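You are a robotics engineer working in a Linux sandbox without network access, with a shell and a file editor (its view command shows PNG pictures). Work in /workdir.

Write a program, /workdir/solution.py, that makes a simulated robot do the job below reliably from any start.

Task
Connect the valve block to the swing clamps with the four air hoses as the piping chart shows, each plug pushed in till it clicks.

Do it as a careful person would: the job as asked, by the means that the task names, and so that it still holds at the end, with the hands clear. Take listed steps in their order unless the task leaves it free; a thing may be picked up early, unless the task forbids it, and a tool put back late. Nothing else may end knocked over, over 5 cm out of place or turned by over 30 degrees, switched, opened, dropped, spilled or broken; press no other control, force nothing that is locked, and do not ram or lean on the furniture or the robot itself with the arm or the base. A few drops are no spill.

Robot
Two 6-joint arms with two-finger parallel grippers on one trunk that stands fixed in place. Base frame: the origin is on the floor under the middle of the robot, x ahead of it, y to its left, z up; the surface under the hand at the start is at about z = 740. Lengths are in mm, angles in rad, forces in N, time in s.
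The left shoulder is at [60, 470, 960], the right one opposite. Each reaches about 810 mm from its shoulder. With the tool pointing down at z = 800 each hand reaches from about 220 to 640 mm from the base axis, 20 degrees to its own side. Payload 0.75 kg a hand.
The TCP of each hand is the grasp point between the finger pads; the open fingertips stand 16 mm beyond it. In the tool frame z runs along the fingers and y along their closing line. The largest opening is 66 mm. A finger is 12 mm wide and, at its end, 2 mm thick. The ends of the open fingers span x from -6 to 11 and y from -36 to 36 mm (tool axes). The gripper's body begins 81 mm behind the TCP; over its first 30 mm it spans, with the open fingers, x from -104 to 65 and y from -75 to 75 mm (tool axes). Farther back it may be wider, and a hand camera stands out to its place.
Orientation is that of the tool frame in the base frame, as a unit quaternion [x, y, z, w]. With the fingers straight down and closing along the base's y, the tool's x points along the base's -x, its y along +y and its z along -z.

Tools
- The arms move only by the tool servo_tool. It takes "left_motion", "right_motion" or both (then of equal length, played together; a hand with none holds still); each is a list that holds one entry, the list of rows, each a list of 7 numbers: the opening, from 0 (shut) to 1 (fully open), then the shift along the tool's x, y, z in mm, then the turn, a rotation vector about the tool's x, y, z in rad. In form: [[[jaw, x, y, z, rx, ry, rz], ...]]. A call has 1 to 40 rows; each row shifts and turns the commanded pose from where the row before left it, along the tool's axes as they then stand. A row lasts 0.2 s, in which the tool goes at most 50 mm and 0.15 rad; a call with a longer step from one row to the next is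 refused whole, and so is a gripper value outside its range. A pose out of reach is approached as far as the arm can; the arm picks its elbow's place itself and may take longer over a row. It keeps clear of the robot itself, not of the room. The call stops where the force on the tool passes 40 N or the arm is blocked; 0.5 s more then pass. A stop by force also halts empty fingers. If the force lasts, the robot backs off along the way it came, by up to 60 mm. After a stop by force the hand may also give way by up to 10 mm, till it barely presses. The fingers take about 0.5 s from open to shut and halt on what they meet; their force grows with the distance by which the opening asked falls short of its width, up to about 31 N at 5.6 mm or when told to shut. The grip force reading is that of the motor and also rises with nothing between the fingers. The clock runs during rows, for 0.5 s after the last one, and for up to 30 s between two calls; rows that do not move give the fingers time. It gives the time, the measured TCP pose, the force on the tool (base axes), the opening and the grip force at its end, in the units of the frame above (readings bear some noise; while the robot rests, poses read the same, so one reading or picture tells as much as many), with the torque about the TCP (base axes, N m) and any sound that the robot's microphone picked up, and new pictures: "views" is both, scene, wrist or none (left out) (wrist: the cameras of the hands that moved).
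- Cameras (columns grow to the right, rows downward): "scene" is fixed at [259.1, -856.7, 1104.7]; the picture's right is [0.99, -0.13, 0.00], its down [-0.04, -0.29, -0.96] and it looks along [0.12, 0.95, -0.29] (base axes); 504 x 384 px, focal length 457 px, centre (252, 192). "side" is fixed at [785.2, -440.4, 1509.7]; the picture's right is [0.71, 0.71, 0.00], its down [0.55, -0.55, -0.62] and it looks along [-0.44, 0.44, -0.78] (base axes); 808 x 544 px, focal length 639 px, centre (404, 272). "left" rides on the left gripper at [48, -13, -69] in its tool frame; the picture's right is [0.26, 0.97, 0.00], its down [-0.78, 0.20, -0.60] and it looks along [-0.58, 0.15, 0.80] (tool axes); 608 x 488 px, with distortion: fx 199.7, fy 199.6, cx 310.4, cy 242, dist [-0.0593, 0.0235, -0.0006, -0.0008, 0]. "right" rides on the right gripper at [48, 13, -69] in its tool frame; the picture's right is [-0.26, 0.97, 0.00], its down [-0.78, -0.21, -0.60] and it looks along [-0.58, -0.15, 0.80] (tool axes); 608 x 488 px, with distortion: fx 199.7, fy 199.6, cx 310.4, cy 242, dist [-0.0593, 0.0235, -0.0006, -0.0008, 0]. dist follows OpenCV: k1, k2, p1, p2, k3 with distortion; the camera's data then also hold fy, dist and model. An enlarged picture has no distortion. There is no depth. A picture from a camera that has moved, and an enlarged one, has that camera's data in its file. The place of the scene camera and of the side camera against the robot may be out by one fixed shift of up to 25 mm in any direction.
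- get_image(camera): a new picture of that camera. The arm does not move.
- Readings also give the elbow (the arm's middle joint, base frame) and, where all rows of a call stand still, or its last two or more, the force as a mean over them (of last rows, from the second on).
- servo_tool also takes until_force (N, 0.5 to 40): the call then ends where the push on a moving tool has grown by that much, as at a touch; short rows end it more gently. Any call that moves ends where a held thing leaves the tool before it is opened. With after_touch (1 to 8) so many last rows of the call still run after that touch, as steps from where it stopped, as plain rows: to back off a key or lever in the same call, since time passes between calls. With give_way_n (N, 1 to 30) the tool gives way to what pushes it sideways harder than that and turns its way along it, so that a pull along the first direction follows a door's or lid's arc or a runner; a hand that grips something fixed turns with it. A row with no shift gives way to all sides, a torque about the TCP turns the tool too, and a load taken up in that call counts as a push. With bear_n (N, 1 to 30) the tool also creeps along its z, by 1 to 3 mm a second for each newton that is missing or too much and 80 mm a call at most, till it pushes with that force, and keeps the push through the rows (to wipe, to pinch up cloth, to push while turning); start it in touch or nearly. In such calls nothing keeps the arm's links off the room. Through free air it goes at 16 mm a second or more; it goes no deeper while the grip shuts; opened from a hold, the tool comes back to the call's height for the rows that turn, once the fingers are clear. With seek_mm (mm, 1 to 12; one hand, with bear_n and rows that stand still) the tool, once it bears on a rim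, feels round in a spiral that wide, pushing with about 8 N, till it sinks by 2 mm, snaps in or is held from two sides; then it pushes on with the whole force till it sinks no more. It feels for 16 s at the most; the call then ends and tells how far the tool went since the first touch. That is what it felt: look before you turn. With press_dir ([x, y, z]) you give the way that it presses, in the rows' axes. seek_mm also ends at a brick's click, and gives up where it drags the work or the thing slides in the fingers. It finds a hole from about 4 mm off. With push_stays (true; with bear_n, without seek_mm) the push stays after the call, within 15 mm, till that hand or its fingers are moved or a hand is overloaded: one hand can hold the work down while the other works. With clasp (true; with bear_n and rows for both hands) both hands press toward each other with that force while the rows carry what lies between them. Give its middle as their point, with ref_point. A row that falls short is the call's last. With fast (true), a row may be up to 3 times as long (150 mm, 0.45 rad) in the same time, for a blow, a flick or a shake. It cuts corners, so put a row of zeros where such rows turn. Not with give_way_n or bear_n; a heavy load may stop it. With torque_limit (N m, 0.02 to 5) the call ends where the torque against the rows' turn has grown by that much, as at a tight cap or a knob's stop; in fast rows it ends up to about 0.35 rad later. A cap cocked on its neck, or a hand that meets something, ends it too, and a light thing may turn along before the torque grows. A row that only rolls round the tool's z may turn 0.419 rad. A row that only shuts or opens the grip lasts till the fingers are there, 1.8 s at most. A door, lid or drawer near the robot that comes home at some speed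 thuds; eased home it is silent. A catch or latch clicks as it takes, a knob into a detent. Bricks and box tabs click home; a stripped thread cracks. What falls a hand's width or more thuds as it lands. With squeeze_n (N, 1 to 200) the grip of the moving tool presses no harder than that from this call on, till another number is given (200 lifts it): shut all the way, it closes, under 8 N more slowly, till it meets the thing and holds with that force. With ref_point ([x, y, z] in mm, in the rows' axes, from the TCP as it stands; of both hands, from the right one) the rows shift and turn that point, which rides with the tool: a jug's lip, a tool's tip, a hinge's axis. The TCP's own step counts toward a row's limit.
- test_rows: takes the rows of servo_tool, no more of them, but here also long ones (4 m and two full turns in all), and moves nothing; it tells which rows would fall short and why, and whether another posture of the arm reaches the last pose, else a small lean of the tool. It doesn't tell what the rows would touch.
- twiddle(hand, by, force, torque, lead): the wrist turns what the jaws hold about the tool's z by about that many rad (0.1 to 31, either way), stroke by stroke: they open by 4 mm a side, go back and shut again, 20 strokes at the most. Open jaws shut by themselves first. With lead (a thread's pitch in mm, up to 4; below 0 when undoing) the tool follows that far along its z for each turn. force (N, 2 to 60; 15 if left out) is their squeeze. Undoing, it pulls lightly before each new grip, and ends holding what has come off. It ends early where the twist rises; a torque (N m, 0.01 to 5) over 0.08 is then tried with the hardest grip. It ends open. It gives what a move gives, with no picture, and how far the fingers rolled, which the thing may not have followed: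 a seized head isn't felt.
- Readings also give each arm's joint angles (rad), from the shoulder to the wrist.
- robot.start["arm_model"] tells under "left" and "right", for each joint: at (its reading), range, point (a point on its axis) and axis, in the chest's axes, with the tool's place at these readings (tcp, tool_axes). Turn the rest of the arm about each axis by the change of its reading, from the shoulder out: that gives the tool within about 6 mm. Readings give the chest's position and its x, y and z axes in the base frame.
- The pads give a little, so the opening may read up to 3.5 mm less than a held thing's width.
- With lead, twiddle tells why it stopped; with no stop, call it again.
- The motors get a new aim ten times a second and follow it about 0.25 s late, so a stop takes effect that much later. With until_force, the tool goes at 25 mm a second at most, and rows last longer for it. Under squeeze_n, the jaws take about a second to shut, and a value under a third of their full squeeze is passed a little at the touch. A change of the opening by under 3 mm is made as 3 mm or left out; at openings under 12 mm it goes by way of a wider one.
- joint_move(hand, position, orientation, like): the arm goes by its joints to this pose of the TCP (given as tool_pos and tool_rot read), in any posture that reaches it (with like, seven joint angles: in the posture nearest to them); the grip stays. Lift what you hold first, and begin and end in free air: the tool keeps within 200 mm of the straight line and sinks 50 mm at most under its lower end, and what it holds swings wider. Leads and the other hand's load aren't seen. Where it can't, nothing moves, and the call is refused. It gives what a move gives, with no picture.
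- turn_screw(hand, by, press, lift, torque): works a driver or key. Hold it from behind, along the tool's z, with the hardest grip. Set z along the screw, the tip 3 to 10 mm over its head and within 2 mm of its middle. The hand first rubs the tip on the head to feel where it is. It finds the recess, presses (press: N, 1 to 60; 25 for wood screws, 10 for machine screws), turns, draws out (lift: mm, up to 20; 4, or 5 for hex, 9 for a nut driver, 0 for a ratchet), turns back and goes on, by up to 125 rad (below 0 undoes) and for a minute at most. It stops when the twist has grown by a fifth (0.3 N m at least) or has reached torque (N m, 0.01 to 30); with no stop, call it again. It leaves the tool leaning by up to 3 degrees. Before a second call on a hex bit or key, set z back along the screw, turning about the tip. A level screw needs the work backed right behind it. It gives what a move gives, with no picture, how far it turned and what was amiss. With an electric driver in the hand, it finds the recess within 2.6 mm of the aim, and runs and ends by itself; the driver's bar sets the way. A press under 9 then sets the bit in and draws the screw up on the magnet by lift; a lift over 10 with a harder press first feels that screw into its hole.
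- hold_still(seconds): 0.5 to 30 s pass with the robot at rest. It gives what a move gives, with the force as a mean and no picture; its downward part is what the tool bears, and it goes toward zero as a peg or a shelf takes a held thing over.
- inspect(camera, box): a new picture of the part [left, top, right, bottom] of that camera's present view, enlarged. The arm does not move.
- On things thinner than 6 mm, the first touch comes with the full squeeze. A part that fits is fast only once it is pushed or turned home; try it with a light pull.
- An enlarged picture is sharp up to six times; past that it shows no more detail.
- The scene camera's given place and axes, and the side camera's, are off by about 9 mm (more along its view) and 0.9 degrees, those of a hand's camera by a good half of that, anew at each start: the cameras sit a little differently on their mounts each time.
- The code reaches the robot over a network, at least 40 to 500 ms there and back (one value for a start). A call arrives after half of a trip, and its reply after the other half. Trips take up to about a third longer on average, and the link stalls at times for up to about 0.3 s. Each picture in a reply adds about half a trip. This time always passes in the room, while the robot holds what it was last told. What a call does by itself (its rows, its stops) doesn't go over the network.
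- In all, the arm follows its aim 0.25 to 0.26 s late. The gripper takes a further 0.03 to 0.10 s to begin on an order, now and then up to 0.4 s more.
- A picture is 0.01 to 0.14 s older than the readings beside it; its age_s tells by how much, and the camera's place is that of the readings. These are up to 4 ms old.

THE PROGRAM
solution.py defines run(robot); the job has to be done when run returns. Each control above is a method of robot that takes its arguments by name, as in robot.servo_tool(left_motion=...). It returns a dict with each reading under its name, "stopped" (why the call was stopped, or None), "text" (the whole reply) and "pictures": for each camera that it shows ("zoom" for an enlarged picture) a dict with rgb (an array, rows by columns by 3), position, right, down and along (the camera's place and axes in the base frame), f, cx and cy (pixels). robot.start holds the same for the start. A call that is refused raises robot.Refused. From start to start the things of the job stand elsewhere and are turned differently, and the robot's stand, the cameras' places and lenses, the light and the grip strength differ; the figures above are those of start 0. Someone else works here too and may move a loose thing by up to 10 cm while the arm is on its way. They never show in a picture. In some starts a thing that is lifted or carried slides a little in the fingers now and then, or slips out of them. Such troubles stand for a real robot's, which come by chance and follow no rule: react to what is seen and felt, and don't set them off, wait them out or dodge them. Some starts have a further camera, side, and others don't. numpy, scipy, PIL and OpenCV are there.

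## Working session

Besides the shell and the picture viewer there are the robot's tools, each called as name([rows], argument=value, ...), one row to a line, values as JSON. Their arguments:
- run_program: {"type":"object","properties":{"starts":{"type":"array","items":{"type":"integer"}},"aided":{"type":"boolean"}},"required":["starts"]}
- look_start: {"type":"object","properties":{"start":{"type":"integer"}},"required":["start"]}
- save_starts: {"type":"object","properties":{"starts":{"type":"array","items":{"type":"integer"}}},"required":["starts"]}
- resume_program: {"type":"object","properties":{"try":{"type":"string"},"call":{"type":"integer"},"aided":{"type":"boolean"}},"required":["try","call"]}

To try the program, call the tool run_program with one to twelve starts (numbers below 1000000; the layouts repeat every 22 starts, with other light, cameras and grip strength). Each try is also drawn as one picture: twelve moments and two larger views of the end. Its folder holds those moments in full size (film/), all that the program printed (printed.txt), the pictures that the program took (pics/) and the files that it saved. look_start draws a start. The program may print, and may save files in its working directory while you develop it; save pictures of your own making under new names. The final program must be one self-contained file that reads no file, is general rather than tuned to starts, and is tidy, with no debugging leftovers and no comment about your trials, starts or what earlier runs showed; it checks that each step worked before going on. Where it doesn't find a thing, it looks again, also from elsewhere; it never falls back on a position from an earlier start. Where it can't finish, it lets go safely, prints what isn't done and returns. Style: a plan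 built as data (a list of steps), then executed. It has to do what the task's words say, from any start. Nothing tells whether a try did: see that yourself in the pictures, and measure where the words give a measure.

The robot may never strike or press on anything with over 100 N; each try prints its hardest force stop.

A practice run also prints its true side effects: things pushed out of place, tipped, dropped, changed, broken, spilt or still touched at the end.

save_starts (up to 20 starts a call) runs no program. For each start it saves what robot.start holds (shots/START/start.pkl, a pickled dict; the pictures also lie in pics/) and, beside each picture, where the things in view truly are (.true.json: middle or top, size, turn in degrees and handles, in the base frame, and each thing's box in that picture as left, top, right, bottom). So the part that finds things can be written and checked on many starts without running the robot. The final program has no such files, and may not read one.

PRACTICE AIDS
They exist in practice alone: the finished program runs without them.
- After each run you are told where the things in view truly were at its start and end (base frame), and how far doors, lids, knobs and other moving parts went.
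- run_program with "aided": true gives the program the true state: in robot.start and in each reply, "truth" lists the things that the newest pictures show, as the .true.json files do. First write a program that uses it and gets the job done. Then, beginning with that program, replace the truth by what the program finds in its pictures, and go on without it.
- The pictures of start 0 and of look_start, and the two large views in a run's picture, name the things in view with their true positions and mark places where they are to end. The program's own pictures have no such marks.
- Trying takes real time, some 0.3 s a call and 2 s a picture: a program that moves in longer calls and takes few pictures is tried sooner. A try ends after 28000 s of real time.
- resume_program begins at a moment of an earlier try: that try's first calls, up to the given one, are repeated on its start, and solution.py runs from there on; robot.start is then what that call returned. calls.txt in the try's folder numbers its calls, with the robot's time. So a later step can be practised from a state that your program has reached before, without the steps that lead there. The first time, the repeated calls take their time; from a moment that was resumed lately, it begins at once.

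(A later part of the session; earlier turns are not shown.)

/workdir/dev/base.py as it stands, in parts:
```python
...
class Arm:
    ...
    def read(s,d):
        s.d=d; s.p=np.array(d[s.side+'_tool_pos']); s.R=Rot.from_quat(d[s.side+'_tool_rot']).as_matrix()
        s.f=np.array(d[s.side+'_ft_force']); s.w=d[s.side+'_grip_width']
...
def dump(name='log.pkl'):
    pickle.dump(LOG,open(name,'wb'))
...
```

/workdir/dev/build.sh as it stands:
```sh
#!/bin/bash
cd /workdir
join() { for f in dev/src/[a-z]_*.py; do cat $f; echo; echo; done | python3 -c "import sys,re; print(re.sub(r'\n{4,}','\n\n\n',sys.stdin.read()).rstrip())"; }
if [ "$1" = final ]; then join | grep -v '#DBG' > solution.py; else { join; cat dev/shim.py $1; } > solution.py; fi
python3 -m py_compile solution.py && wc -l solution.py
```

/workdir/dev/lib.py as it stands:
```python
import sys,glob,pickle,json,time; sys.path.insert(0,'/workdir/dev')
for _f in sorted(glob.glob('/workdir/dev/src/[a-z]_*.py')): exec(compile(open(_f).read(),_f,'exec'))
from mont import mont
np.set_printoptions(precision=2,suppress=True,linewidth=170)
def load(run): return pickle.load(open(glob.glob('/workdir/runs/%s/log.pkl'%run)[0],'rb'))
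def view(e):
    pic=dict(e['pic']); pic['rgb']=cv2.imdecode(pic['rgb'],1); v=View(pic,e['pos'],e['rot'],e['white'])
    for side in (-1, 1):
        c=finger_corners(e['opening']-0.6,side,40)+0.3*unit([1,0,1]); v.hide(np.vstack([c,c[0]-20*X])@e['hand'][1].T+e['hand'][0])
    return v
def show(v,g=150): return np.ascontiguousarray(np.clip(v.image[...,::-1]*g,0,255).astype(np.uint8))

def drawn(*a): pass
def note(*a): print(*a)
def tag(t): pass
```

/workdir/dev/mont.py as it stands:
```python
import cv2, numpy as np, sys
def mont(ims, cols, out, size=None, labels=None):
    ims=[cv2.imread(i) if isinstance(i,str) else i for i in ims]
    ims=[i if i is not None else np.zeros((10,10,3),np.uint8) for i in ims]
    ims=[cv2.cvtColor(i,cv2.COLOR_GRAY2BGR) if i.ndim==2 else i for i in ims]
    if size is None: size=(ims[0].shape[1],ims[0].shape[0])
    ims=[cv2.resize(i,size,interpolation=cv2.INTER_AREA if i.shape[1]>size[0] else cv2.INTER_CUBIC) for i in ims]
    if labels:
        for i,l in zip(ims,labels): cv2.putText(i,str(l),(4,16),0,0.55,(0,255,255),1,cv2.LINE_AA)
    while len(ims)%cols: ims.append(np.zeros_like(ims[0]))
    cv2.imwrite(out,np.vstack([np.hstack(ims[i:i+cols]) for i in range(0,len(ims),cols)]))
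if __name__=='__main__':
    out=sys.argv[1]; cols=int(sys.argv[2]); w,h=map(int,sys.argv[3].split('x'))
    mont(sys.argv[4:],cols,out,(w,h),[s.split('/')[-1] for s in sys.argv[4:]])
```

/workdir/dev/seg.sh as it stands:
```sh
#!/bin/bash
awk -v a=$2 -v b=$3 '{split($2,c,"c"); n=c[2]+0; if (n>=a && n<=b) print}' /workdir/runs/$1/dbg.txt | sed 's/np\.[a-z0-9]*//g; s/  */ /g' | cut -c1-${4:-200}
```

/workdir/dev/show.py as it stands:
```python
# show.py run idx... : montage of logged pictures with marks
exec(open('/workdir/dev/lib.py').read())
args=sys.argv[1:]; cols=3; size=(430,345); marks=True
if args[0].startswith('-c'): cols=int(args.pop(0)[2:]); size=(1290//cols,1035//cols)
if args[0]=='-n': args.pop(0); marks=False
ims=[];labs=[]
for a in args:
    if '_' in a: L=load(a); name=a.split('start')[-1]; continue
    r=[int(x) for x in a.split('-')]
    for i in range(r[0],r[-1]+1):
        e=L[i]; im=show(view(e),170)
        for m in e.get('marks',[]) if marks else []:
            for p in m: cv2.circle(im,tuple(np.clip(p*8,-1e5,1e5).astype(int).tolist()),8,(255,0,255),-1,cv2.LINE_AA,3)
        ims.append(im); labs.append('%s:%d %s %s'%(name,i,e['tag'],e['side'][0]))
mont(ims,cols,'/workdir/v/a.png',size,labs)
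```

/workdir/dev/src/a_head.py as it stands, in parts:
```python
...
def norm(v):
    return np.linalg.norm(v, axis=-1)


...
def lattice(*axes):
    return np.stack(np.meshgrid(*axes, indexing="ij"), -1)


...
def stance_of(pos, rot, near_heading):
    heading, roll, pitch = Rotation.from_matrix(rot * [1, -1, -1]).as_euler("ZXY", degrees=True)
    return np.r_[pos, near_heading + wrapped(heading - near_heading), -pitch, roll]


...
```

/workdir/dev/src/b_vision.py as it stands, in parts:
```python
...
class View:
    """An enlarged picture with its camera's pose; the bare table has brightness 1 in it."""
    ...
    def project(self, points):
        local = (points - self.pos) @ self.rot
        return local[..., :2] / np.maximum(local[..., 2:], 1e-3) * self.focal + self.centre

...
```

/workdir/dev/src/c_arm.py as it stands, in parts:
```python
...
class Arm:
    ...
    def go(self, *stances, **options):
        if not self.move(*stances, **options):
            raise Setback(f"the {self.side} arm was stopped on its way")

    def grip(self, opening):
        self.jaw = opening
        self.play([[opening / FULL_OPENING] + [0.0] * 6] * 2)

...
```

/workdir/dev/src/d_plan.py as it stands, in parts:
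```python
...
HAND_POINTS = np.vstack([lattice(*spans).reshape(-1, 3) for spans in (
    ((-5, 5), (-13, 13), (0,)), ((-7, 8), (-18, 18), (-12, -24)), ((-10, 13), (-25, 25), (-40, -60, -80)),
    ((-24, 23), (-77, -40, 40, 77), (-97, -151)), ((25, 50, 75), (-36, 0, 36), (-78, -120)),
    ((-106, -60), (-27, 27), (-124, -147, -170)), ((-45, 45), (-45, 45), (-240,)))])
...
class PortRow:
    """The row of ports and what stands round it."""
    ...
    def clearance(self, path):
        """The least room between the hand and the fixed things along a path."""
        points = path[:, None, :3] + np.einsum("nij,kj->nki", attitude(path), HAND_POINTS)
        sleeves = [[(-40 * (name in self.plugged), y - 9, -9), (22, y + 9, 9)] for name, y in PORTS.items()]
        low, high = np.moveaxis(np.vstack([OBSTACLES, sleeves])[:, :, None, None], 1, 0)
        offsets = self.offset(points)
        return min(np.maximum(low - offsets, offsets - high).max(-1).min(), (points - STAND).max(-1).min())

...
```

```bash
cd /workdir; dev/seg.sh 039_start20 297 392 200 | grep -v "steer\|held\|bore"; python3 dev/show.py -c4 039_start20 68 70-72 73-77 78 81-83 85-87
```

```text
[478 c297 p68] over [('D', array([ 424. , -250.9]), -40, 0.99), ('C', array([ 394. , -320.9]), -56, 0.97), ('B', array([ 296. , -248.9]), -72, 0.91), ('A', array([ 182. , -274.9]), -100, 0.82)]
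[478 c297 p68] ===== A blue
[478 c297 p68] holds [(array([ 182. , -274.9]), 0.82), (array([ 186. , -243.9]), 0.94), (array([ 188. , -235.9]), 1.0), (array([ 191. , -225.9]), 1.0), (array([ 194. , -215.9]), 1.0), (array([ 196. , 
[478 c299 p68] test: right hand would fall short: row 11 (row 11: the arm would meet the robot's body; short by 5.0 mm and 0.0 rad; another posture of the arm reaches the last pose)
[478 c301 p68] test: right hand would fall short: row 9, 10, 11 (row 9: the arm would meet the robot's body; short by 28.0 mm and 0.0 rad; another posture of the arm reaches the last pose)
[478 c303 p68] stage right 20.7 Grasp(heading=-143, pitch=40, roll=-14) Find(pos=array([ 194. , -215.9, 743. ]), heading=72, colour='blue', score=1.0) [ 305.8 -216.3 741.5 -108. 40. -14. ]
[491 c307 p69] hose 70.0 [ 194. -215.9 743. ] [(array([ 197. , -213.9]), 0.95), (array([ 194. , -224.9]), 0.94), (array([ 199. , -205.9]), 0.88)]
[494 c309 p70] hose 28.0 [ 197. -213.9 743. ] [(array([ 196. , -217.9]), 0.95), (array([ 193. , -228.9]), 0.94), (array([ 199. , -207.9]), 0.93), (array([ 201. , -199.9]), 0.67)]
[498 c311 p70] down [ 0.9 -1.4 8.8 -0. 0.5 0.1]
[503 c314 p71] width 3.5 [ 0.7 2.1 6.7 0.5 -0.7 0.1]
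[506 c316 p72] dragged 3.5
[519 c323 p73] over [('A', array([ 282. , -272.8]), -84, 0.88)]
[519 c325 p73] transfer right 0.0 Grasp(heading=-84, pitch=30, roll=0) Find(pos=array([ 282. , -272.8, 747. ]), heading=-84, colour='blue', score=0.88127726) [425.7 -95. 780.2 0.2 30. 0. ]
[528 c329 p74] pick 70.0 [ 283.5 -269.3 747. ] -88 near [1.0] fit [ 284.2 -268.9 745.9] -84 share 0.76 err [-2. -3.6 1.1 -0.1 -0.1 0. ]
[530 c331 p75] pick 28.0 [ 284.2 -268.9 745.9] -84 near [1.0] fit [ 284.3 -268.9 746.6] -84 share 0.69 err [-0.5 -0.5 0.3 -0.1 0.1 -0.2]
[533 c333 p76] pick 10.0 [ 284.3 -268.9 746.6] -84 near [1.0] fit [ 284.4 -268.8 746.5] -84 share 0.82 err [ 1.7 1.8 4.7 0.1 0. -0. ]
[537 c335 p76] !! stopped in row 4 (right hand): the force on the tool passed its limit at 42 N (the readings are from after the stop); the commanded pose is now the measured one None
[537 c335 p76] down [ 3.7 1.6 14.5 0.2 0.6 1.3]
[542 c338 p77] spread [ 4.1 1.5 13.6 0.3 0.5 1.4]
[546 c340 p77] width 0.0 [ 1.6 -0.8 15.2 -0.2 -0.3 0.2]
[548 c341 p77] SETBACK connect a clamp port the fingers did not close on the plug alone
[557 c347 p78] over [('C', array([ 394. , -321.4]), -56, 0.99), ('D', array([ 424. , -253.4]), -36, 0.99), ('B', array([ 300. , -247.4]), -72, 0.94), ('A', array([ 284. , -271.4]), -80, 0.88)]
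[557 c347 p78] ===== A blue
[557 c349 p78] transfer right 0.0 Grasp(heading=-80, pitch=30, roll=0) Find(pos=array([ 284. , -271.4, 747. ]), heading=-80, colour='blue', score=0.8842384) [425.7 -95. 780.2 0.2 30. 0. ]
[565 c353 p79] pick 70.0 [ 288.5 -267.9 747. ] -80 near [1.0] fit [ 288.5 -268.1 745.9] -80 share 0.79 err [-6. -2.6 -0.8 0.2 0.1 0.1]
[568 c355 p80] pick 28.0 [ 288.5 -268.1 745.9] -80 near [1.0] fit [ 288.1 -268.5 746.7] -80 share 0.81 err [ 1.3 1.5 1.6 0.1 -0.3 -0.1]
[571 c357 p81] pick 10.0 [ 288.1 -268.5 746.7] -80 near [0.99] fit [ 288.3 -268.3 746.9] -80 share 0.85 err [-0.6 1.2 -0.6 -0.2 0.2 0.2]
[575 c359 p81] down [ 1. 0.9 6.9 -0.2 -0. 0.6]
[579 c362 p82] spread [ 1.4 1. 1.2 0.1 -0.2 0.2]
[580 c363 p82] !! stopped in row 1 (right hand): the force on the tool passed its limit at 40 N (the readings are from after the stop); the commanded pose is now the measured one None
[580 c363 p82] width 26.0 [-0.3 1.4 1.6 -0.1 -0.1 -0.1]
[581 c364 p82] SETBACK connect a clamp port the fingers did not close on the plug alone
[591 c370 p83] over [('C', array([ 394. , -321.7]), -56, 0.99), ('D', array([ 424. , -253.7]), -36, 0.99), ('A', array([ 286. , -271.7]), -80, 0.91), ('B', array([ 336. , -233.7]), -60, 0.82)]
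[591 c370 p83] ===== A blue
[591 c370 p83] holds [(array([ 280. , -238.7]), 0.98), (array([ 279. , -229.7]), 0.99), (array([ 278. , -221.7]), 0.98), (array([ 276. , -210.7]), 0.96), (array([ 273. , -199.7]), 0.97), (array([ 270.
[591 c372 p83] stage right 5.6 Grasp(heading=-84, pitch=20, roll=0) Find(pos=array([ 280. , -238.7, 743. ]), heading=96, colour='blue', score=0.9843944) [ 264.6 -198.8 741.5 -119. 20. 0. ]
[600 c376 p84] hose 70.0 [ 280. -238.7 743. ] [(array([ 284. , -233.7]), 0.95), (array([ 285. , -241.7]), 0.88)]
[603 c378 p85] hose 28.0 [ 284. -233.7 743. ] [(array([ 284. , -231.7]), 0.96), (array([ 282. , -216.7]), 0.95), (array([ 285. , -239.7]), 0.93), (array([ 286. , -247.7]), 0.75)]
[608 c380 p85] down [ 0.1 -0.6 4.2 -0.2 0.2 -0.1]
[612 c383 p86] width 3.5 [-0.1 0.2 4.2 0.1 -0.3 0. ]
[615 c385 p87] dragged 3.5
[628 c392 p88] over [('A', array([ 248. , -245.5]), -88, 0.79)]
```

View /workdir/v/a.png

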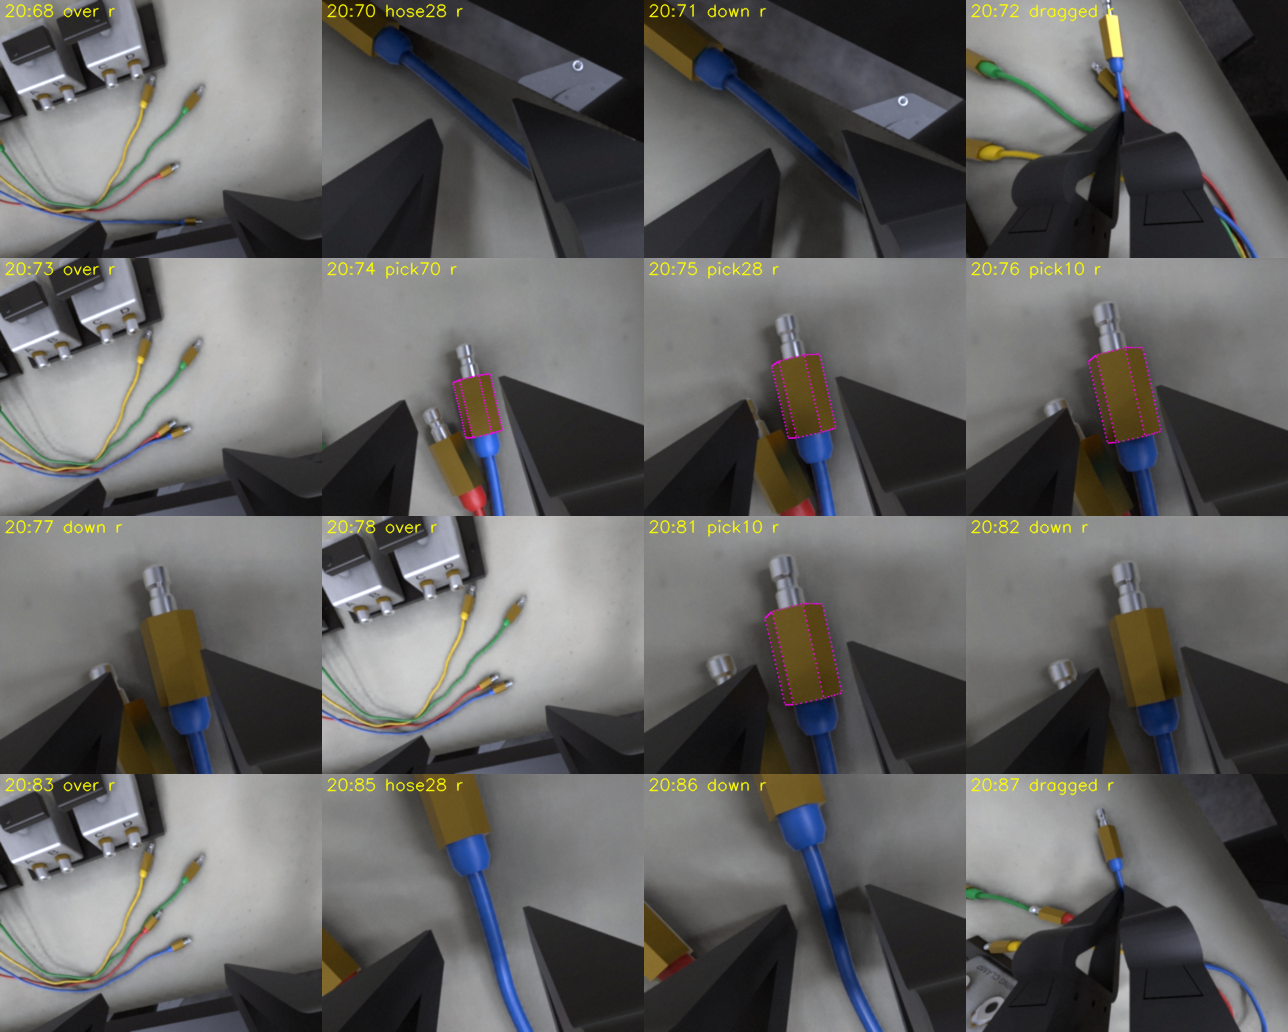

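```bash
cd /workdir; dev/seg.sh 039_start20 500 562 220 | grep -v "steer\|held\|bore"; dev/seg.sh 039_start20 616 636 220 | grep -v "steer\|held\|bore"; python3 dev/show.py -c4 039_start20 112-115 127-129 140-146 152 153
```

```text
[807 c500 p112] over [('D', array([ 428. , -251.7]), -36, 1.0), ('C', array([ 412. , -217.6]), -112, 0.67)]
[807 c500 p112] ===== C green
[807 c500 p112] holds [(array([ 412. , -217.6]), 0.67), (array([ 421. , -188.6]), 0.87), (array([ 421. , -188.4]), 0.54), (array([ 420. , -187.7]), 0.67), (array([ 422. , -179.7]), 0.74), (array([ 424. , -177.4]), 0.61),
[807 c502 p112] stage right 11.0 Grasp(heading=-112, pitch=0, roll=14) Find(pos=array([ 412. , -217.6, 747. ]), heading=-112, colour='green', score=0.6654964) [ 290.6 -255.3 745.5 -112. 0. 14. ]
[817 c506 p113] pick 70.0 [ 415.5 -212.1 747. ] -112 near [0.53] fit [ 414.9 -214.1 749.3] -109 share 0.47 err [-4.4 -3.7 1. 0. -0. 0.1]
[820 c508 p114] pick 28.0 [ 414.9 -214.1 749.3] -109 near [0.48] fit [ 415. -214.8 747. ] -109 share 0.57 err [ 0.5 -0.7 -0.5 -0.5 0.1 -0.2]
[823 c510 p115] pick 10.0 [ 415. -214.8 747. ] -109 near [] fit [ 414.9 -214.5 749.1] -108 share 0.46 err [ 0.1 0.3 -0.1 0.4 -0. -0. ]
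[823 c510 p115] SETBACK connect a clamp port the green plug is no longer where it was
[833 c516 p116] over [('D', array([ 428. , -251.7]), -36, 0.97), ('C', array([ 410. , -217.7]), -112, 0.48)]
[836 c519 p117] over [('D', array([ 428. , -251.7]), -36, 0.97), ('C', array([ 410. , -217.7]), -112, 0.48)]
[840 c522 p118] over [('D', array([ 428. , -251.7]), -36, 0.97), ('C', array([ 412., -217.]), -112, 0.64)]
[840 c522 p118] ===== C green
[840 c522 p118] holds [(array([ 412., -217.]), 0.64), (array([ 421., -189.]), 0.89), (array([ 421. , -187.5]), 0.58), (array([ 422. , -180.7]), 0.74), (array([ 423., -181.]), 0.85), (array([ 423. , -179.5]), 0.61), (arra
[840 c524 p118] stage right 11.2 Grasp(heading=-112, pitch=0, roll=14) Find(pos=array([ 412., -217., 747.]), heading=-112, colour='green', score=0.6396365) [ 290.6 -254.7 745.5 -112. 0. 14. ]
[850 c528 p119] pick 70.0 [ 415.5 -212.5 747. ] -116 near [0.53] fit [ 414.5 -214.8 749.5] -109 share 0.50 err [-3.3 -3.7 0.7 -0.1 0.1 0. ]
[852 c530 p120] pick 28.0 [ 414.5 -214.8 749.5] -109 near [0.48] fit [ 415.1 -214.4 747.1] -108 share 0.58 err [ 0.2 -0.1 0.3 -0.1 0.2 -0.1]
[855 c532 p121] pick 10.0 [ 415.1 -214.4 747.1] -108 near [] fit [ 414.9 -214.5 749.4] -108 share 0.44 err [ 2.1 1.2 1.6 0.2 -0.7 0.4]
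[855 c532 p121] SETBACK connect a clamp port the green plug is no longer where it was
[865 c538 p122] over [('D', array([ 428. , -251.2]), -36, 0.99), ('C', array([ 410. , -217.2]), -112, 0.55)]
[868 c541 p123] over [('D', array([ 428. , -251.2]), -36, 0.99), ('C', array([ 410. , -217.2]), -112, 0.55)]
[872 c544 p124] over [('D', array([ 428. , -251.2]), -36, 0.99), ('C', array([ 412. , -217.3]), -112, 0.63)]
[872 c544 p124] ===== C green
[872 c544 p124] holds [(array([ 412. , -217.3]), 0.63), (array([ 421. , -189.3]), 0.89), (array([ 420. , -186.2]), 0.65), (array([ 422. , -180.1]), 0.55), (array([ 423. , -180.3]), 0.88), (array([ 422. , -177.2]), 0.71),
[872 c546 p124] stage right 11.3 Grasp(heading=-112, pitch=0, roll=14) Find(pos=array([ 412. , -217.3, 747. ]), heading=-112, colour='green', score=0.6258959) [ 290.6 -255. 745.5 -112. 0. 14. ]
[882 c550 p125] pick 70.0 [ 415.5 -211.8 747. ] -116 near [0.52] fit [ 414.5 -214.6 749.4] -109 share 0.48 err [-3.8 -5. -0.2 0.1 0.2 -0.1]
[884 c552 p126] pick 28.0 [ 414.5 -214.6 749.4] -109 near [0.48] fit [ 414.9 -214.9 746.9] -110 share 0.58 err [ 1. -0.7 -0.5 -0.2 -0.1 0.1]
[887 c554 p127] pick 10.0 [ 414.9 -214.9 746.9] -110 near [] fit [ 415. -214.5 748.9] -107 share 0.59 err [-1.3 0.2 -0.3 0.2 -0. 0. ]
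[891 c556 p127] down [-2. 0.8 -0. 0.5 0.2 -0. ]
[893 c558 p128] width 14.0 [-2.4 0.7 -1.3 0.5 0.3 -0. ]
[897 c560 p129] dragged 14.0
[991 c616 p141] over [('D', array([ 426. , -254.4]), -36, 0.98)]
[991 c616 p141] ===== D yellow
[991 c618 p141] transfer right 5.2 Grasp(heading=-36, pitch=25, roll=10) Find(pos=array([ 426. , -254.4, 747. ]), heading=-36, colour='yellow', score=0.9805905) [ 426.1 -245.8 780.2 0.2 25. -10. ]
[998 c622 p142] pick 70.0 [ 429.5 -251.9 747. ] -36 near [1.0] fit [ 429.9 -250.7 746. ] -36 share 0.90 err [-1.6 -2.7 1.7 -0.4 -0.1 0.4]
[1001 c624 p143] pick 28.0 [ 429.9 -250.7 746. ] -36 near [1.0] fit [ 430.5 -250.7 746.7] -36 share 0.73 err [-1.1 -0.7 -1.9 0.3 0.1 -0.2]
[1004 c626 p144] pick 10.0 [ 430.5 -250.7 746.7] -36 near [1.0] fit [ 430.6 -250.5 746.8] -37 share 0.68 err [-0.1 -0.8 0.9 -0. 0.2 -0.4]
[1008 c628 p144] !! stopped in row 4 (right hand): the force on the tool passed its limit at 41 N (the readings are from after the stop); the commanded pose is now the measured one None
[1008 c628 p144] down [-1.5 -1.5 7.1 -0.5 0.4 0.1]
[1012 c631 p145] !! stopped in row 6 (right hand): the force on the tool passed its limit at 42 N (the readings are from after the stop); the commanded pose is now the measured one None
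[1012 c631 p145] spread [-5.2 -6.5 6.4 -0.8 0.5 -0.8]
[1015 c633 p145] width 13.8 [ 1. -2.8 5.7 0.3 0.1 -0.3]
```

View /workdir/v/a.png

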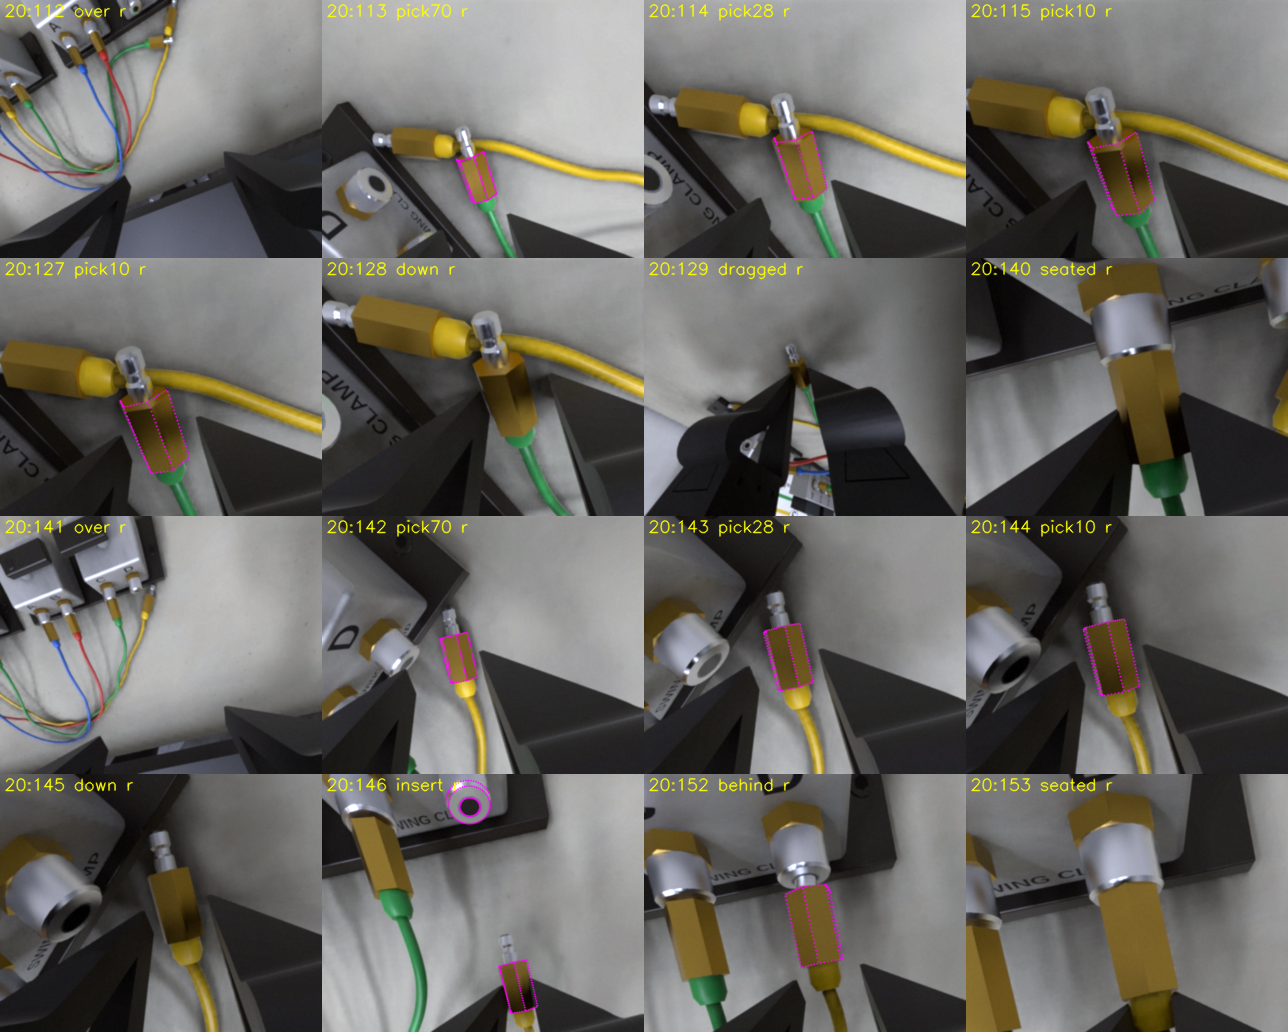

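```bash
cd /workdir; cat > dev/x2.py <<'EOF'
def EXPERIMENT(job):
    arm=job.arms[1]; job.parked.clear(); out=[]
    arm.go(np.array([300,-400,1000,-80,0,0.])); arm.grip(24.)
    for h in (-97,-7):
        arm.go(np.array([300,-520,960,h,0,0.])); arm.go(np.array([300,-520,960,h,0,0.]))
        p=arm.robot.get_image(camera='scene')['pictures']['scene']
        R=np.c_[p['right'],p['down'],p['along']]; l=(arm.pos-55*arm.rot[:,2]-p['position'])@R; c=l[:2]/l[2]*p['f']+[p['cx'],p['cy']]
        z=arm.robot.inspect(camera='scene',box=[int(c[0]-150),int(c[1]-115),int(c[0]+150),int(c[1]+115)])['pictures']['zoom']
        out.append((z,arm.pos,arm.rot,arm.opening))
    pickle.dump(out,open('hand.pkl','wb'))
EOF
dev/build.sh dev/x2.py
```

```text
1428 solution.py
```

run_program(starts=[0])

```text
start 0: the program ran to its end; ended at 13 s after 10 calls; force stops 0; side effects: none; picture: runs/040_start0/film.png
truly, at the start (base frame, mm): red air hose middle [419.0, -2.0, 743.0]; red hose plug middle [458.0, 240.0, 747.0], turned 63.0 degrees; red hose plug middle [381.0, -244.0, 747.0], turned 33.0 degrees; blue air hose middle [336.0, -2.0, 745.0]; blue hose plug middle [371.0, 239.0, 747.0], turned 44.0 degrees; blue hose plug middle [281.0, -242.0, 747.0], turned -95.0 degrees; yellow air hose middle [452.0, -127.0, 744.0]; yellow hose plug middle [410.0, 114.0, 747.0], turned -71.0 degrees; yellow hose plug middle [475.0, -371.0, 747.0], turned 70.0 degrees; green air hose middle [310.0, -125.0, 743.0]; green hose plug middle [306.0, 118.0, 747.0], turned -174.0 degrees; green hose plug middle [317.0, -368.0, 747.0], turned 158.0 degrees
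truly, at the end (base frame, mm): red air hose middle [419.0, -2.0, 743.0]; red hose plug middle [458.0, 240.0, 747.0], turned 63.0 degrees; red hose plug middle [381.0, -244.0, 747.0], turned 33.0 degrees; blue air hose middle [336.0, -2.0, 745.0]; blue hose plug middle [371.0, 239.0, 747.0], turned 44.0 degrees; blue hose plug middle [281.0, -242.0, 747.0], turned -95.0 degrees; yellow air hose middle [452.0, -127.0, 744.0]; yellow hose plug middle [410.0, 114.0, 747.0], turned -71.0 degrees; yellow hose plug middle [475.0, -371.0, 747.0], turned 70.0 degrees; green air hose middle [310.0, -125.0, 743.0]; green hose plug middle [306.0, 118.0, 747.0], turned -174.0 degrees; green hose plug middle [317.0, -368.0, 747.0], turned 158.0 degrees
```

```bash
cd /workdir; cat > dev/t20.py <<'EOF'
exec(open('/workdir/dev/lib.py').read())
ims=[]
for z,pos,rot,op in pickle.load(open(sorted(glob.glob('runs/*/hand.pkl'))[-1],'rb')):
    v=View(z,np.array(z['position']),np.c_[z['right'],z['down'],z['along']],np.ones(3)*255); im=cv2.resize(np.clip(z['rgb'][...,::-1]*1.6,0,255).astype(np.uint8),None,fx=2,fy=2)
    d=np.array(eval(sys.argv[1])) if len(sys.argv)>1 else np.zeros(2)
    for q in v.project(HAND_POINTS@rot.T+pos): cv2.circle(im,tuple((q*2+d).astype(int).tolist()),3,(255,0,255),-1)
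    ims.append(im); print(op,im.shape,norm(pos-v.pos),v.focal)
mont(ims,2,'/workdir/v/a.png',(700,535),['a','b'])
EOF
python3 dev/t20.py
```

```text
24.1 (768, 1008, 3) 367.5341256778063 763.7
24.1 (768, 1008, 3) 368.07193134750855 763.7
```

View /workdir/v/a.png

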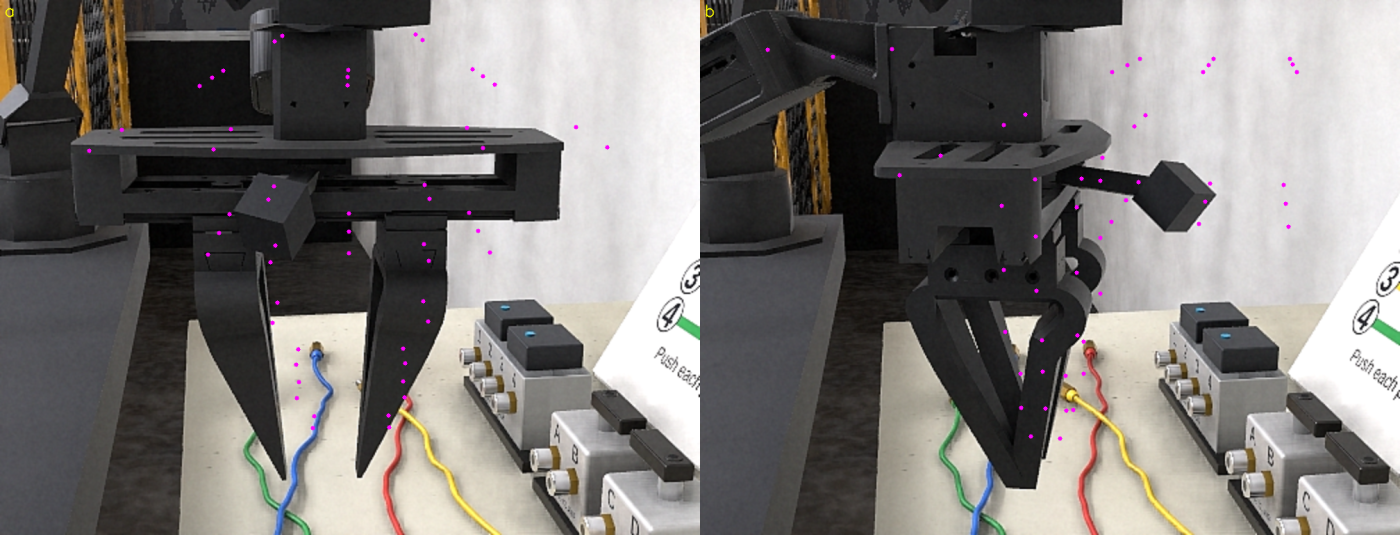

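```bash
cd /workdir; cat > dev/t21.py <<'EOF'
exec(open('/workdir/dev/lib.py').read())
import re
OLD=HAND_POINTS.copy()
body=OLD[OLD[:,2]<-77.5]; body=body[~((body[:,2]==-80)&(abs(body[:,1])==25))]
def wedge(sx,sy):
    return np.vstack([lattice(np.linspace(-1,1,3)*(5+sx*min(h,62)),np.linspace(-1,1,3)*(13+sy*min(h,62)),[-h]).reshape(-1,3) for h in (0,10,20,30,40,50,62,80)])
res=[]
for d in sorted(glob.glob('runs/03[289]*')):
    L=load(d.split('/')[-1]); S=pickle.load(open(d+'/states.pkl','rb')); txt=open(d+'/dbg.txt').read()
    for i,e in enumerate(L):
        if e['tag']!='down': continue
        k=max(k for k in S if k!='start' and k<=e['call']); row=PortRow(np.zeros(3)); vars(row).update(S[k]['row'])
        m=re.search(r'p%d\] down \[(.*?)\]'%(i-1),txt); err=[float(x) for x in m[1].split()]
        st=stance_of(*e['hand'],0); st[2]=742.5
        c=[]
        for P in (OLD,np.vstack([body,wedge(0.25,0.36)]),np.vstack([body,wedge(0.36,0.46)])):
            HAND_POINTS=P; c.append(row.clearance(st[None]))
        res.append((c[2],d[-7:],i,np.round(c,1),err[:3],np.round(st[3:]),'STOP' if re.search(r'p%d\] +!! stopped'%(i-1),txt) else ''))
for r in sorted(res,key=lambda r:r[0])[:32]: print(*r[1:])
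print(len(res))
EOF
python3 dev/t21.py
```

```text
start20 145 [ 0.2 -6.  -4.7] [-1.5, -1.5, 7.1] [-37.  25.  10.] STOP
start15 106 [11.3  4.1 -4. ] [0.7, -2.8, 1.9] [-54.  30.  -0.] 
start21 120 [ 3.7 -2.7 -3.7] [0.9, -0.4, 1.0] [-33.  25.   0.] 
_start7 46 [ 6.6  0.3 -3.3] [-1.5, -0.3, 6.0] [ 83.  25. -20.] 
start15 22 [ 2.5  2.5 -1.8] [2.3, 4.4, 1.8] [ 81.   0. -14.] 
start10 19 [ 3.3  1.9 -1.7] [-4.5, -5.5, 3.6] [ 89.  -0. -14.] 
start20 128 [ 3.5  3.5 -1.4] [-2.0, 0.8, -0.0] [-106.    0.   14.] 
_start8 40 [ 8.2  2.1 -1.4] [0.5, -0.1, 3.4] [ 74.  26. -11.] 
start12 84 [ 7.2  3.7 -0.8] [0.7, -0.6, 3.3] [-45.  31.  10.] 
start21 104 [ 7.   4.7 -0.6] [1.5, -0.1, 5.9] [-31.  41.   0.] 
start17 29 [ 3.3  1.1 -0.2] [-1.9, -1.8, 2.4] [ 80.  -0. -14.] 
_start6 75 [ 1.1  1.1 -0.2] [0.3, -0.2, 4.2] [-65.  35.  10.] 
start13 46 [ 7.5  1.7 -0.1] [-0.9, 1.4, 5.5] [ 75.  30. -20.] 
start11 78 [10.7  8.8 -0.1] [2.4, 2.2, 6.8] [-54.  20.   1.] 
start22 87 [1. 1. 1.] [-0.8, -0.2, 2.8] [-62.  25.  10.] 
_start9 63 [6.9 4.1 1.5] [1.0, 0.9, 3.9] [-58.  30.  11.] 
_start6 29 [3.2 3.2 1.8] [-0.9, -0.6, 1.8] [-84.  -0.  14.] 
_start9 29 [2.5 2.5 2.5] [0.7, -0.4, 3.9] [ 85.  30. -11.] 
_start4 86 [3.1 3.1 3.1] [0.7, 0.2, 3.8] [-40.  31.  10.] 
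start15 48 [3.4 3.4 3.4] [-0.3, 0.3, 2.0] [93. -0. 14.] 
start21 51 [3.5 3.5 3.5] [0.2, -0.5, 2.0] [-109.    0.   14.] 
start19 101 [3.6 3.6 3.6] [-0.7, -0.6, 1.3] [-90.  30.  -0.] 
_start9 53 [4.4 4.4 4.4] [1.3, -1.4, 1.4] [91. 30. -0.] 
start10 98 [7.5 7.5 4.6] [-0.3, 0.8, 1.8] [-40.  30.   0.] 
start17 19 [5. 5. 5.] [1.6, -1.2, 2.8] [87. 30. -0.] 
start16 20 [5.7 5.7 5.1] [2.3, 0.5, 3.3] [-93.  20.  14.] 
start18 92 [10.9 10.9  6.2] [0.3, 1.3, 1.8] [-42.  25.   0.] 
start11 82 [6.3 6.3 6.3] [1.0, -1.9, 6.6] [-48.  21.  -0.] 
_start4 19 [6.7 6.7 6.7] [-0.1, -0.4, 4.9] [83. 30. -9.] 
start18 69 [6.8 6.8 6.8] [3.1, 0.9, 5.4] [-69.  26. -20.] 
_start8 84 [9.8 9.8 7. ] [0.6, 0.4, 3.0] [-37.  35.   0.] 
start15 76 [7.1 7.1 7.1] [3.1, -0.4, 5.4] [-96.  30. -20.] 
181
```

```bash
cd /workdir; cat dev/t13.py; ls runs | tr '\n' ' '; du -sh runs
```

```text
exec(open('/workdir/dev/lib.py').read())
class R: pass
def restore(run,call):
    S=pickle.load(open('runs/%s/states.pkl'%run,'rb')); r=R(); r.start=S.pop('start'); j=Job(r); s=S[max(c for c in S if c<=call)]
    for a,d in zip(j.arms,s['arms']): vars(a).update(d)
    j.row=PortRow(np.zeros(3)); vars(j.row).update(s['row']); vars(j).update(s['rest']); return j
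if __name__=='__main__':
  ims=[]
  for run,pic,port in (('025_start1',73,'C'),('025_start2',14,'4'),('025_start3',17,'4'),('025_start4',76,'C'),('025_start5',87,'D'),('025_start1',38,'2')):
    e=load(run)[pic]; j=restore(run,e['call']); v=view(e); t=time.time()
    top=TopView(v,np.array([j.row.origin[0]-110,e['hand'][0][1],LYING]),(190,230)); c=j.colours[port]
    plug=[p for p in top.plugs() if p.colour==c][0]; t1=time.time()
    holds=[plug]+sorted((h._replace(pos=h.pos-4*Z) for h in top.hose(c) if 26<norm(h.pos-plug.pos)<150),key=lambda h:norm(h.pos-plug.pos))[:12]; t2=time.time()
    places=j.row.places(j.arms,plug,port,top,j.anchor(port)); t3=time.time()
    D=j.row.drags(j.arms,holds,plug,places); t4=time.time()
    print(run,plug,len(holds),np.diff([t,t1,t2,t3,t4])); print('  places',[(round(a,1),b[:2],c) for a,b,c in places[:3]]); print('  drags',[(round(d.cost,1),d.arm.side,d.hold is plug,d.hold.pos,tuple(d.grasp),d.route[-1]) for d in D[:2]])
    im=np.clip(sample(v.image,v.project(top.points))[...,::-1]*170,0,255).astype(np.uint8).copy(); px=lambda p:tuple((p-top.points[0,0])[1::-1].astype(int).tolist())
    for h in holds: cv2.circle(im,px(h.pos),2,(255,0,255),-1)
    if D: cv2.arrowedLine(im,px(D[0].hold.pos),px(D[0].route[-1][:3]),(0,0,0),1)
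    ims.append(im[::-1,::-1].copy())
  mont(ims,3,'v/a.png')
002_start1 004_start0 005_start0 006_start0 007_start0 008_start0 009_start0 010_start0 010_start1 010_start2 011_start0 012_start0 013_start0 014_start0 015_start0 016_start0 017_start0 017_start3 018_start0 018_start1 018_start10 018_start2 018_start3 018_start4 018_start5 018_start6 018_start7 018_start8 018_start9 019_start11 019_start12 019_start13 019_start14 019_start15 019_start16 019_start17 019_start18 019_start19 019_start20 019_start21 020_start14 020_start3 021_start0 021_start1 021_start10 021_start12 021_start14 021_start2 021_start4 021_start5 021_start6 021_start7 021_start8 021_start9 022_start0 023_start0 024_start0 025_start0 025_start1 025_start2 025_start3 025_start4 025_start5 026_start1 026_start2 026_start3 026_start4 026_start5 026_start6 027_start2 028_start1 029_start6 030_start6 031_start1 032_start10 032_start4 032_start6 032_start7 032_start8 032_start9 033_start9 034_start10 035_start6 036_start10 037_start9 038_start11 038_start12 038_start13 038_start14 038_start15 038_start16 039_start17 039_start18 039_start19 039_start20 039_start21 039_start22 040_start0 3.0G	runs
```

```bash
cd /workdir; ls dev dev/src; wc -l dev/src/*; cat dev/build.sh; cat dev/src/a_head.py
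```

```text
dev:
base.py
build.sh
cam.py
common.py
data.py
e1.py
e10.py
e11.py
e12.py
e13.py
e2.py
e3.py
e4.py
e5.py
e6.py
e7.py
e8.py
e9.py
ed.py
exp.json
exp.sh
fine.py
grasps.py
hand.py
kin.py
kin2.py
last.sh
layouts.py
lib.py
m1.py
m10.py
m11.py
m12.py
m2.py
m3.py
m4.py
m5.py
m6.py
m7.py
m8.py
m9.py
mont.py
mounts.pkl
obs.pkl
offs.pkl
plot.py
push.py
seg.sh
shim.py
show.py
src
sum.py
t1.py
t10.py
t11.py
t12.py
t13.py
t14.py
t15.py
t16.py
t17.py
t18.py
t19.py
t2.py
t20.py
t21.py
t3.py
t4.py
t5.py
t6.py
t7.py
t8.py
t9.py
vis.py
x1.py
x2.py
x3.py

dev/src:
a_head.py
b_vision.py
c_arm.py
d_plan.py
e_insert.py
f_job.py
  120 dev/src/a_head.py
  350 dev/src/b_vision.py
  178 dev/src/c_arm.py
  174 dev/src/d_plan.py
  122 dev/src/e_insert.py
  415 dev/src/f_job.py
 1359 total
#!/bin/bash
cd /workdir
join() { for f in dev/src/[a-z]_*.py; do cat $f; echo; echo; done | python3 -c "import sys,re; print(re.sub(r'\n{4,}','\n\n\n',sys.stdin.read()).rstrip())"; }
if [ "$1" = final ]; then join | grep -v '#DBG' > solution.py; else { join; cat dev/shim.py $1; } > solution.py; fi
python3 -m py_compile solution.py && wc -l solution.py
"""Connect a valve block to two swing clamps with four air hoses, as the piping chart shows.

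Lengths are in mm and forces in N. A stance is a hand pose as [x, y, z, heading, pitch, roll]:
the point between the fingertips, then three angles in degrees. At heading 0 the camera side of
the hand faces ahead, pitch leans the hand back from the vertical, and roll leans it sideways.
"""
import itertools
from collections import Counter, namedtuple
from functools import partial

import cv2
import numpy as np
from scipy.optimize import least_squares
from scipy.spatial.transform import Rotation

X, Y, Z = np.eye(3)

# The parts
TABLE = 740.0
PORT_HEIGHT = 45.0
PORTS = dict(zip("1234ABCD", (0.0, -40.0, -80.0, -120.0, -232.0, -272.0, -342.0, -382.0)))
VALVE_PORTS, CLAMP_PORTS = "1234", "ABCD"
BORE_RADIUS, FACE_RADIUS, COLLAR_RADIUS, COLLAR_LENGTH = 4.2, 8.5, 9.15, 13.0
COLOURS = ("red", "yellow", "green", "blue")
HEX_RADIUS, HEX_LENGTH, NIPPLE_LENGTH = 8.08, 24.0, 15.0
LYING = TABLE + 7.0
HOSE_SPAN = 400.0  # how far from its port the other end of a hose may be taken
CHART_BAR, CHART_RING = 5.65, 0.44  # length of a coloured bar and radius of a ring, in row spacings
# What stands round the ports, as boxes measured from port 1: plates, bodies, their tops, chart, table
OBSTACLES = np.array([[(10, -432, -60), (150, 50, -33)], [(18, -408, -60), (150, 30, 30)],
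                      [(26, -408, -60), (150, 30, 67)], [(95, -560, -60), (400, 180, 230)],
                      [(-900, -900, -200), (900, 900, -56)]])

# The hands
FULL_OPENING = 66.0
FINGERTIP = np.array([2.2, 0.0, 16.0])
JOINT_LOW = np.array([-3.0, -3.0, 0.45, -2.92, 0.2, -2.92])
JOINT_HIGH = np.array([3.0, -0.19, 2.3, 2.92, 2.1, 2.92])
JOINT_STIFFNESS = np.array([70.0, 190.0, 170.0, 80.0, 80.0, 10.0]) * 1000
JOINT_PLAY = np.array([5.5, 11.5, 6.5, 1.5, 1.5, 2.5]) / 1000
SWING_TORQUE = 8200.0  # N mm; a little more and the robot takes the arm to be blocked
STAND = np.array([176.0, np.inf, 852.0])  # the robot's own stand reaches up to this corner
JOINT_DOUBT = np.radians([1.0, 1.0, 1.0, 2.5, 2.0, 2.5])


class Setback(Exception):
    """An action did not work out; the step it belongs to may be tried again."""


# ---------------------------------------------------------------- geometry

def norm(v):
    return np.linalg.norm(v, axis=-1)


def unit(v):
    return np.asarray(v, float) / norm(v)[..., None]


def ramp(x, zero, one):
    return np.clip((x - zero) / (one - zero), 0, 1)


def lattice(*axes):
    return np.stack(np.meshgrid(*axes, indexing="ij"), -1)


def box_around(centre, half):
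    return centre + lattice(*[(-1, 1)] * 3).reshape(-1, 3) * half


def turn(rotvec):
    return Rotation.from_rotvec(rotvec).as_matrix()


def about(axis, angle):
    return turn(np.multiply.outer(angle, axis))


def rotvec_of(rot):
    return Rotation.from_matrix(rot).as_rotvec()


def wrapped(degrees):
    return (degrees + 180) % 360 - 180


def crossing(a, b):
    """The angle between two lines with these headings."""
    return wrapped(2 * (a - b)) / 2


def heading_of(direction):
    return np.degrees(np.arctan2(direction[1], direction[0]))


def attitude(stance):
    """The tool's axes in a stance, or in each of several."""
    angles = np.asarray(stance, float)[..., [3, 5, 4]] * [1, 1, -1]
    return Rotation.from_euler("ZXY", angles, degrees=True).as_matrix() * [1, -1, -1]


def stance_of(pos, rot, near_heading):
    heading, roll, pitch = Rotation.from_matrix(rot * [1, -1, -1]).as_euler("ZXY", degrees=True)
    return np.r_[pos, near_heading + wrapped(heading - near_heading), -pitch, roll]


def shifted(stance, shift):
    return stance + np.r_[shift, 0, 0, 0]


def trace(stances, step=40.0, swing=7.0):
    """Closely spaced stances along straight lines through the given ones, the first left out."""
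    parts = []
    for a, b in zip(stances, stances[1:]):
        count = int(max(norm(b[:3] - a[:3]) / step, norm(b[3:] - a[3:]) / swing)) + 1
        parts.append(np.linspace(a, b, count + 1)[1:])
    return np.vstack(parts)
```

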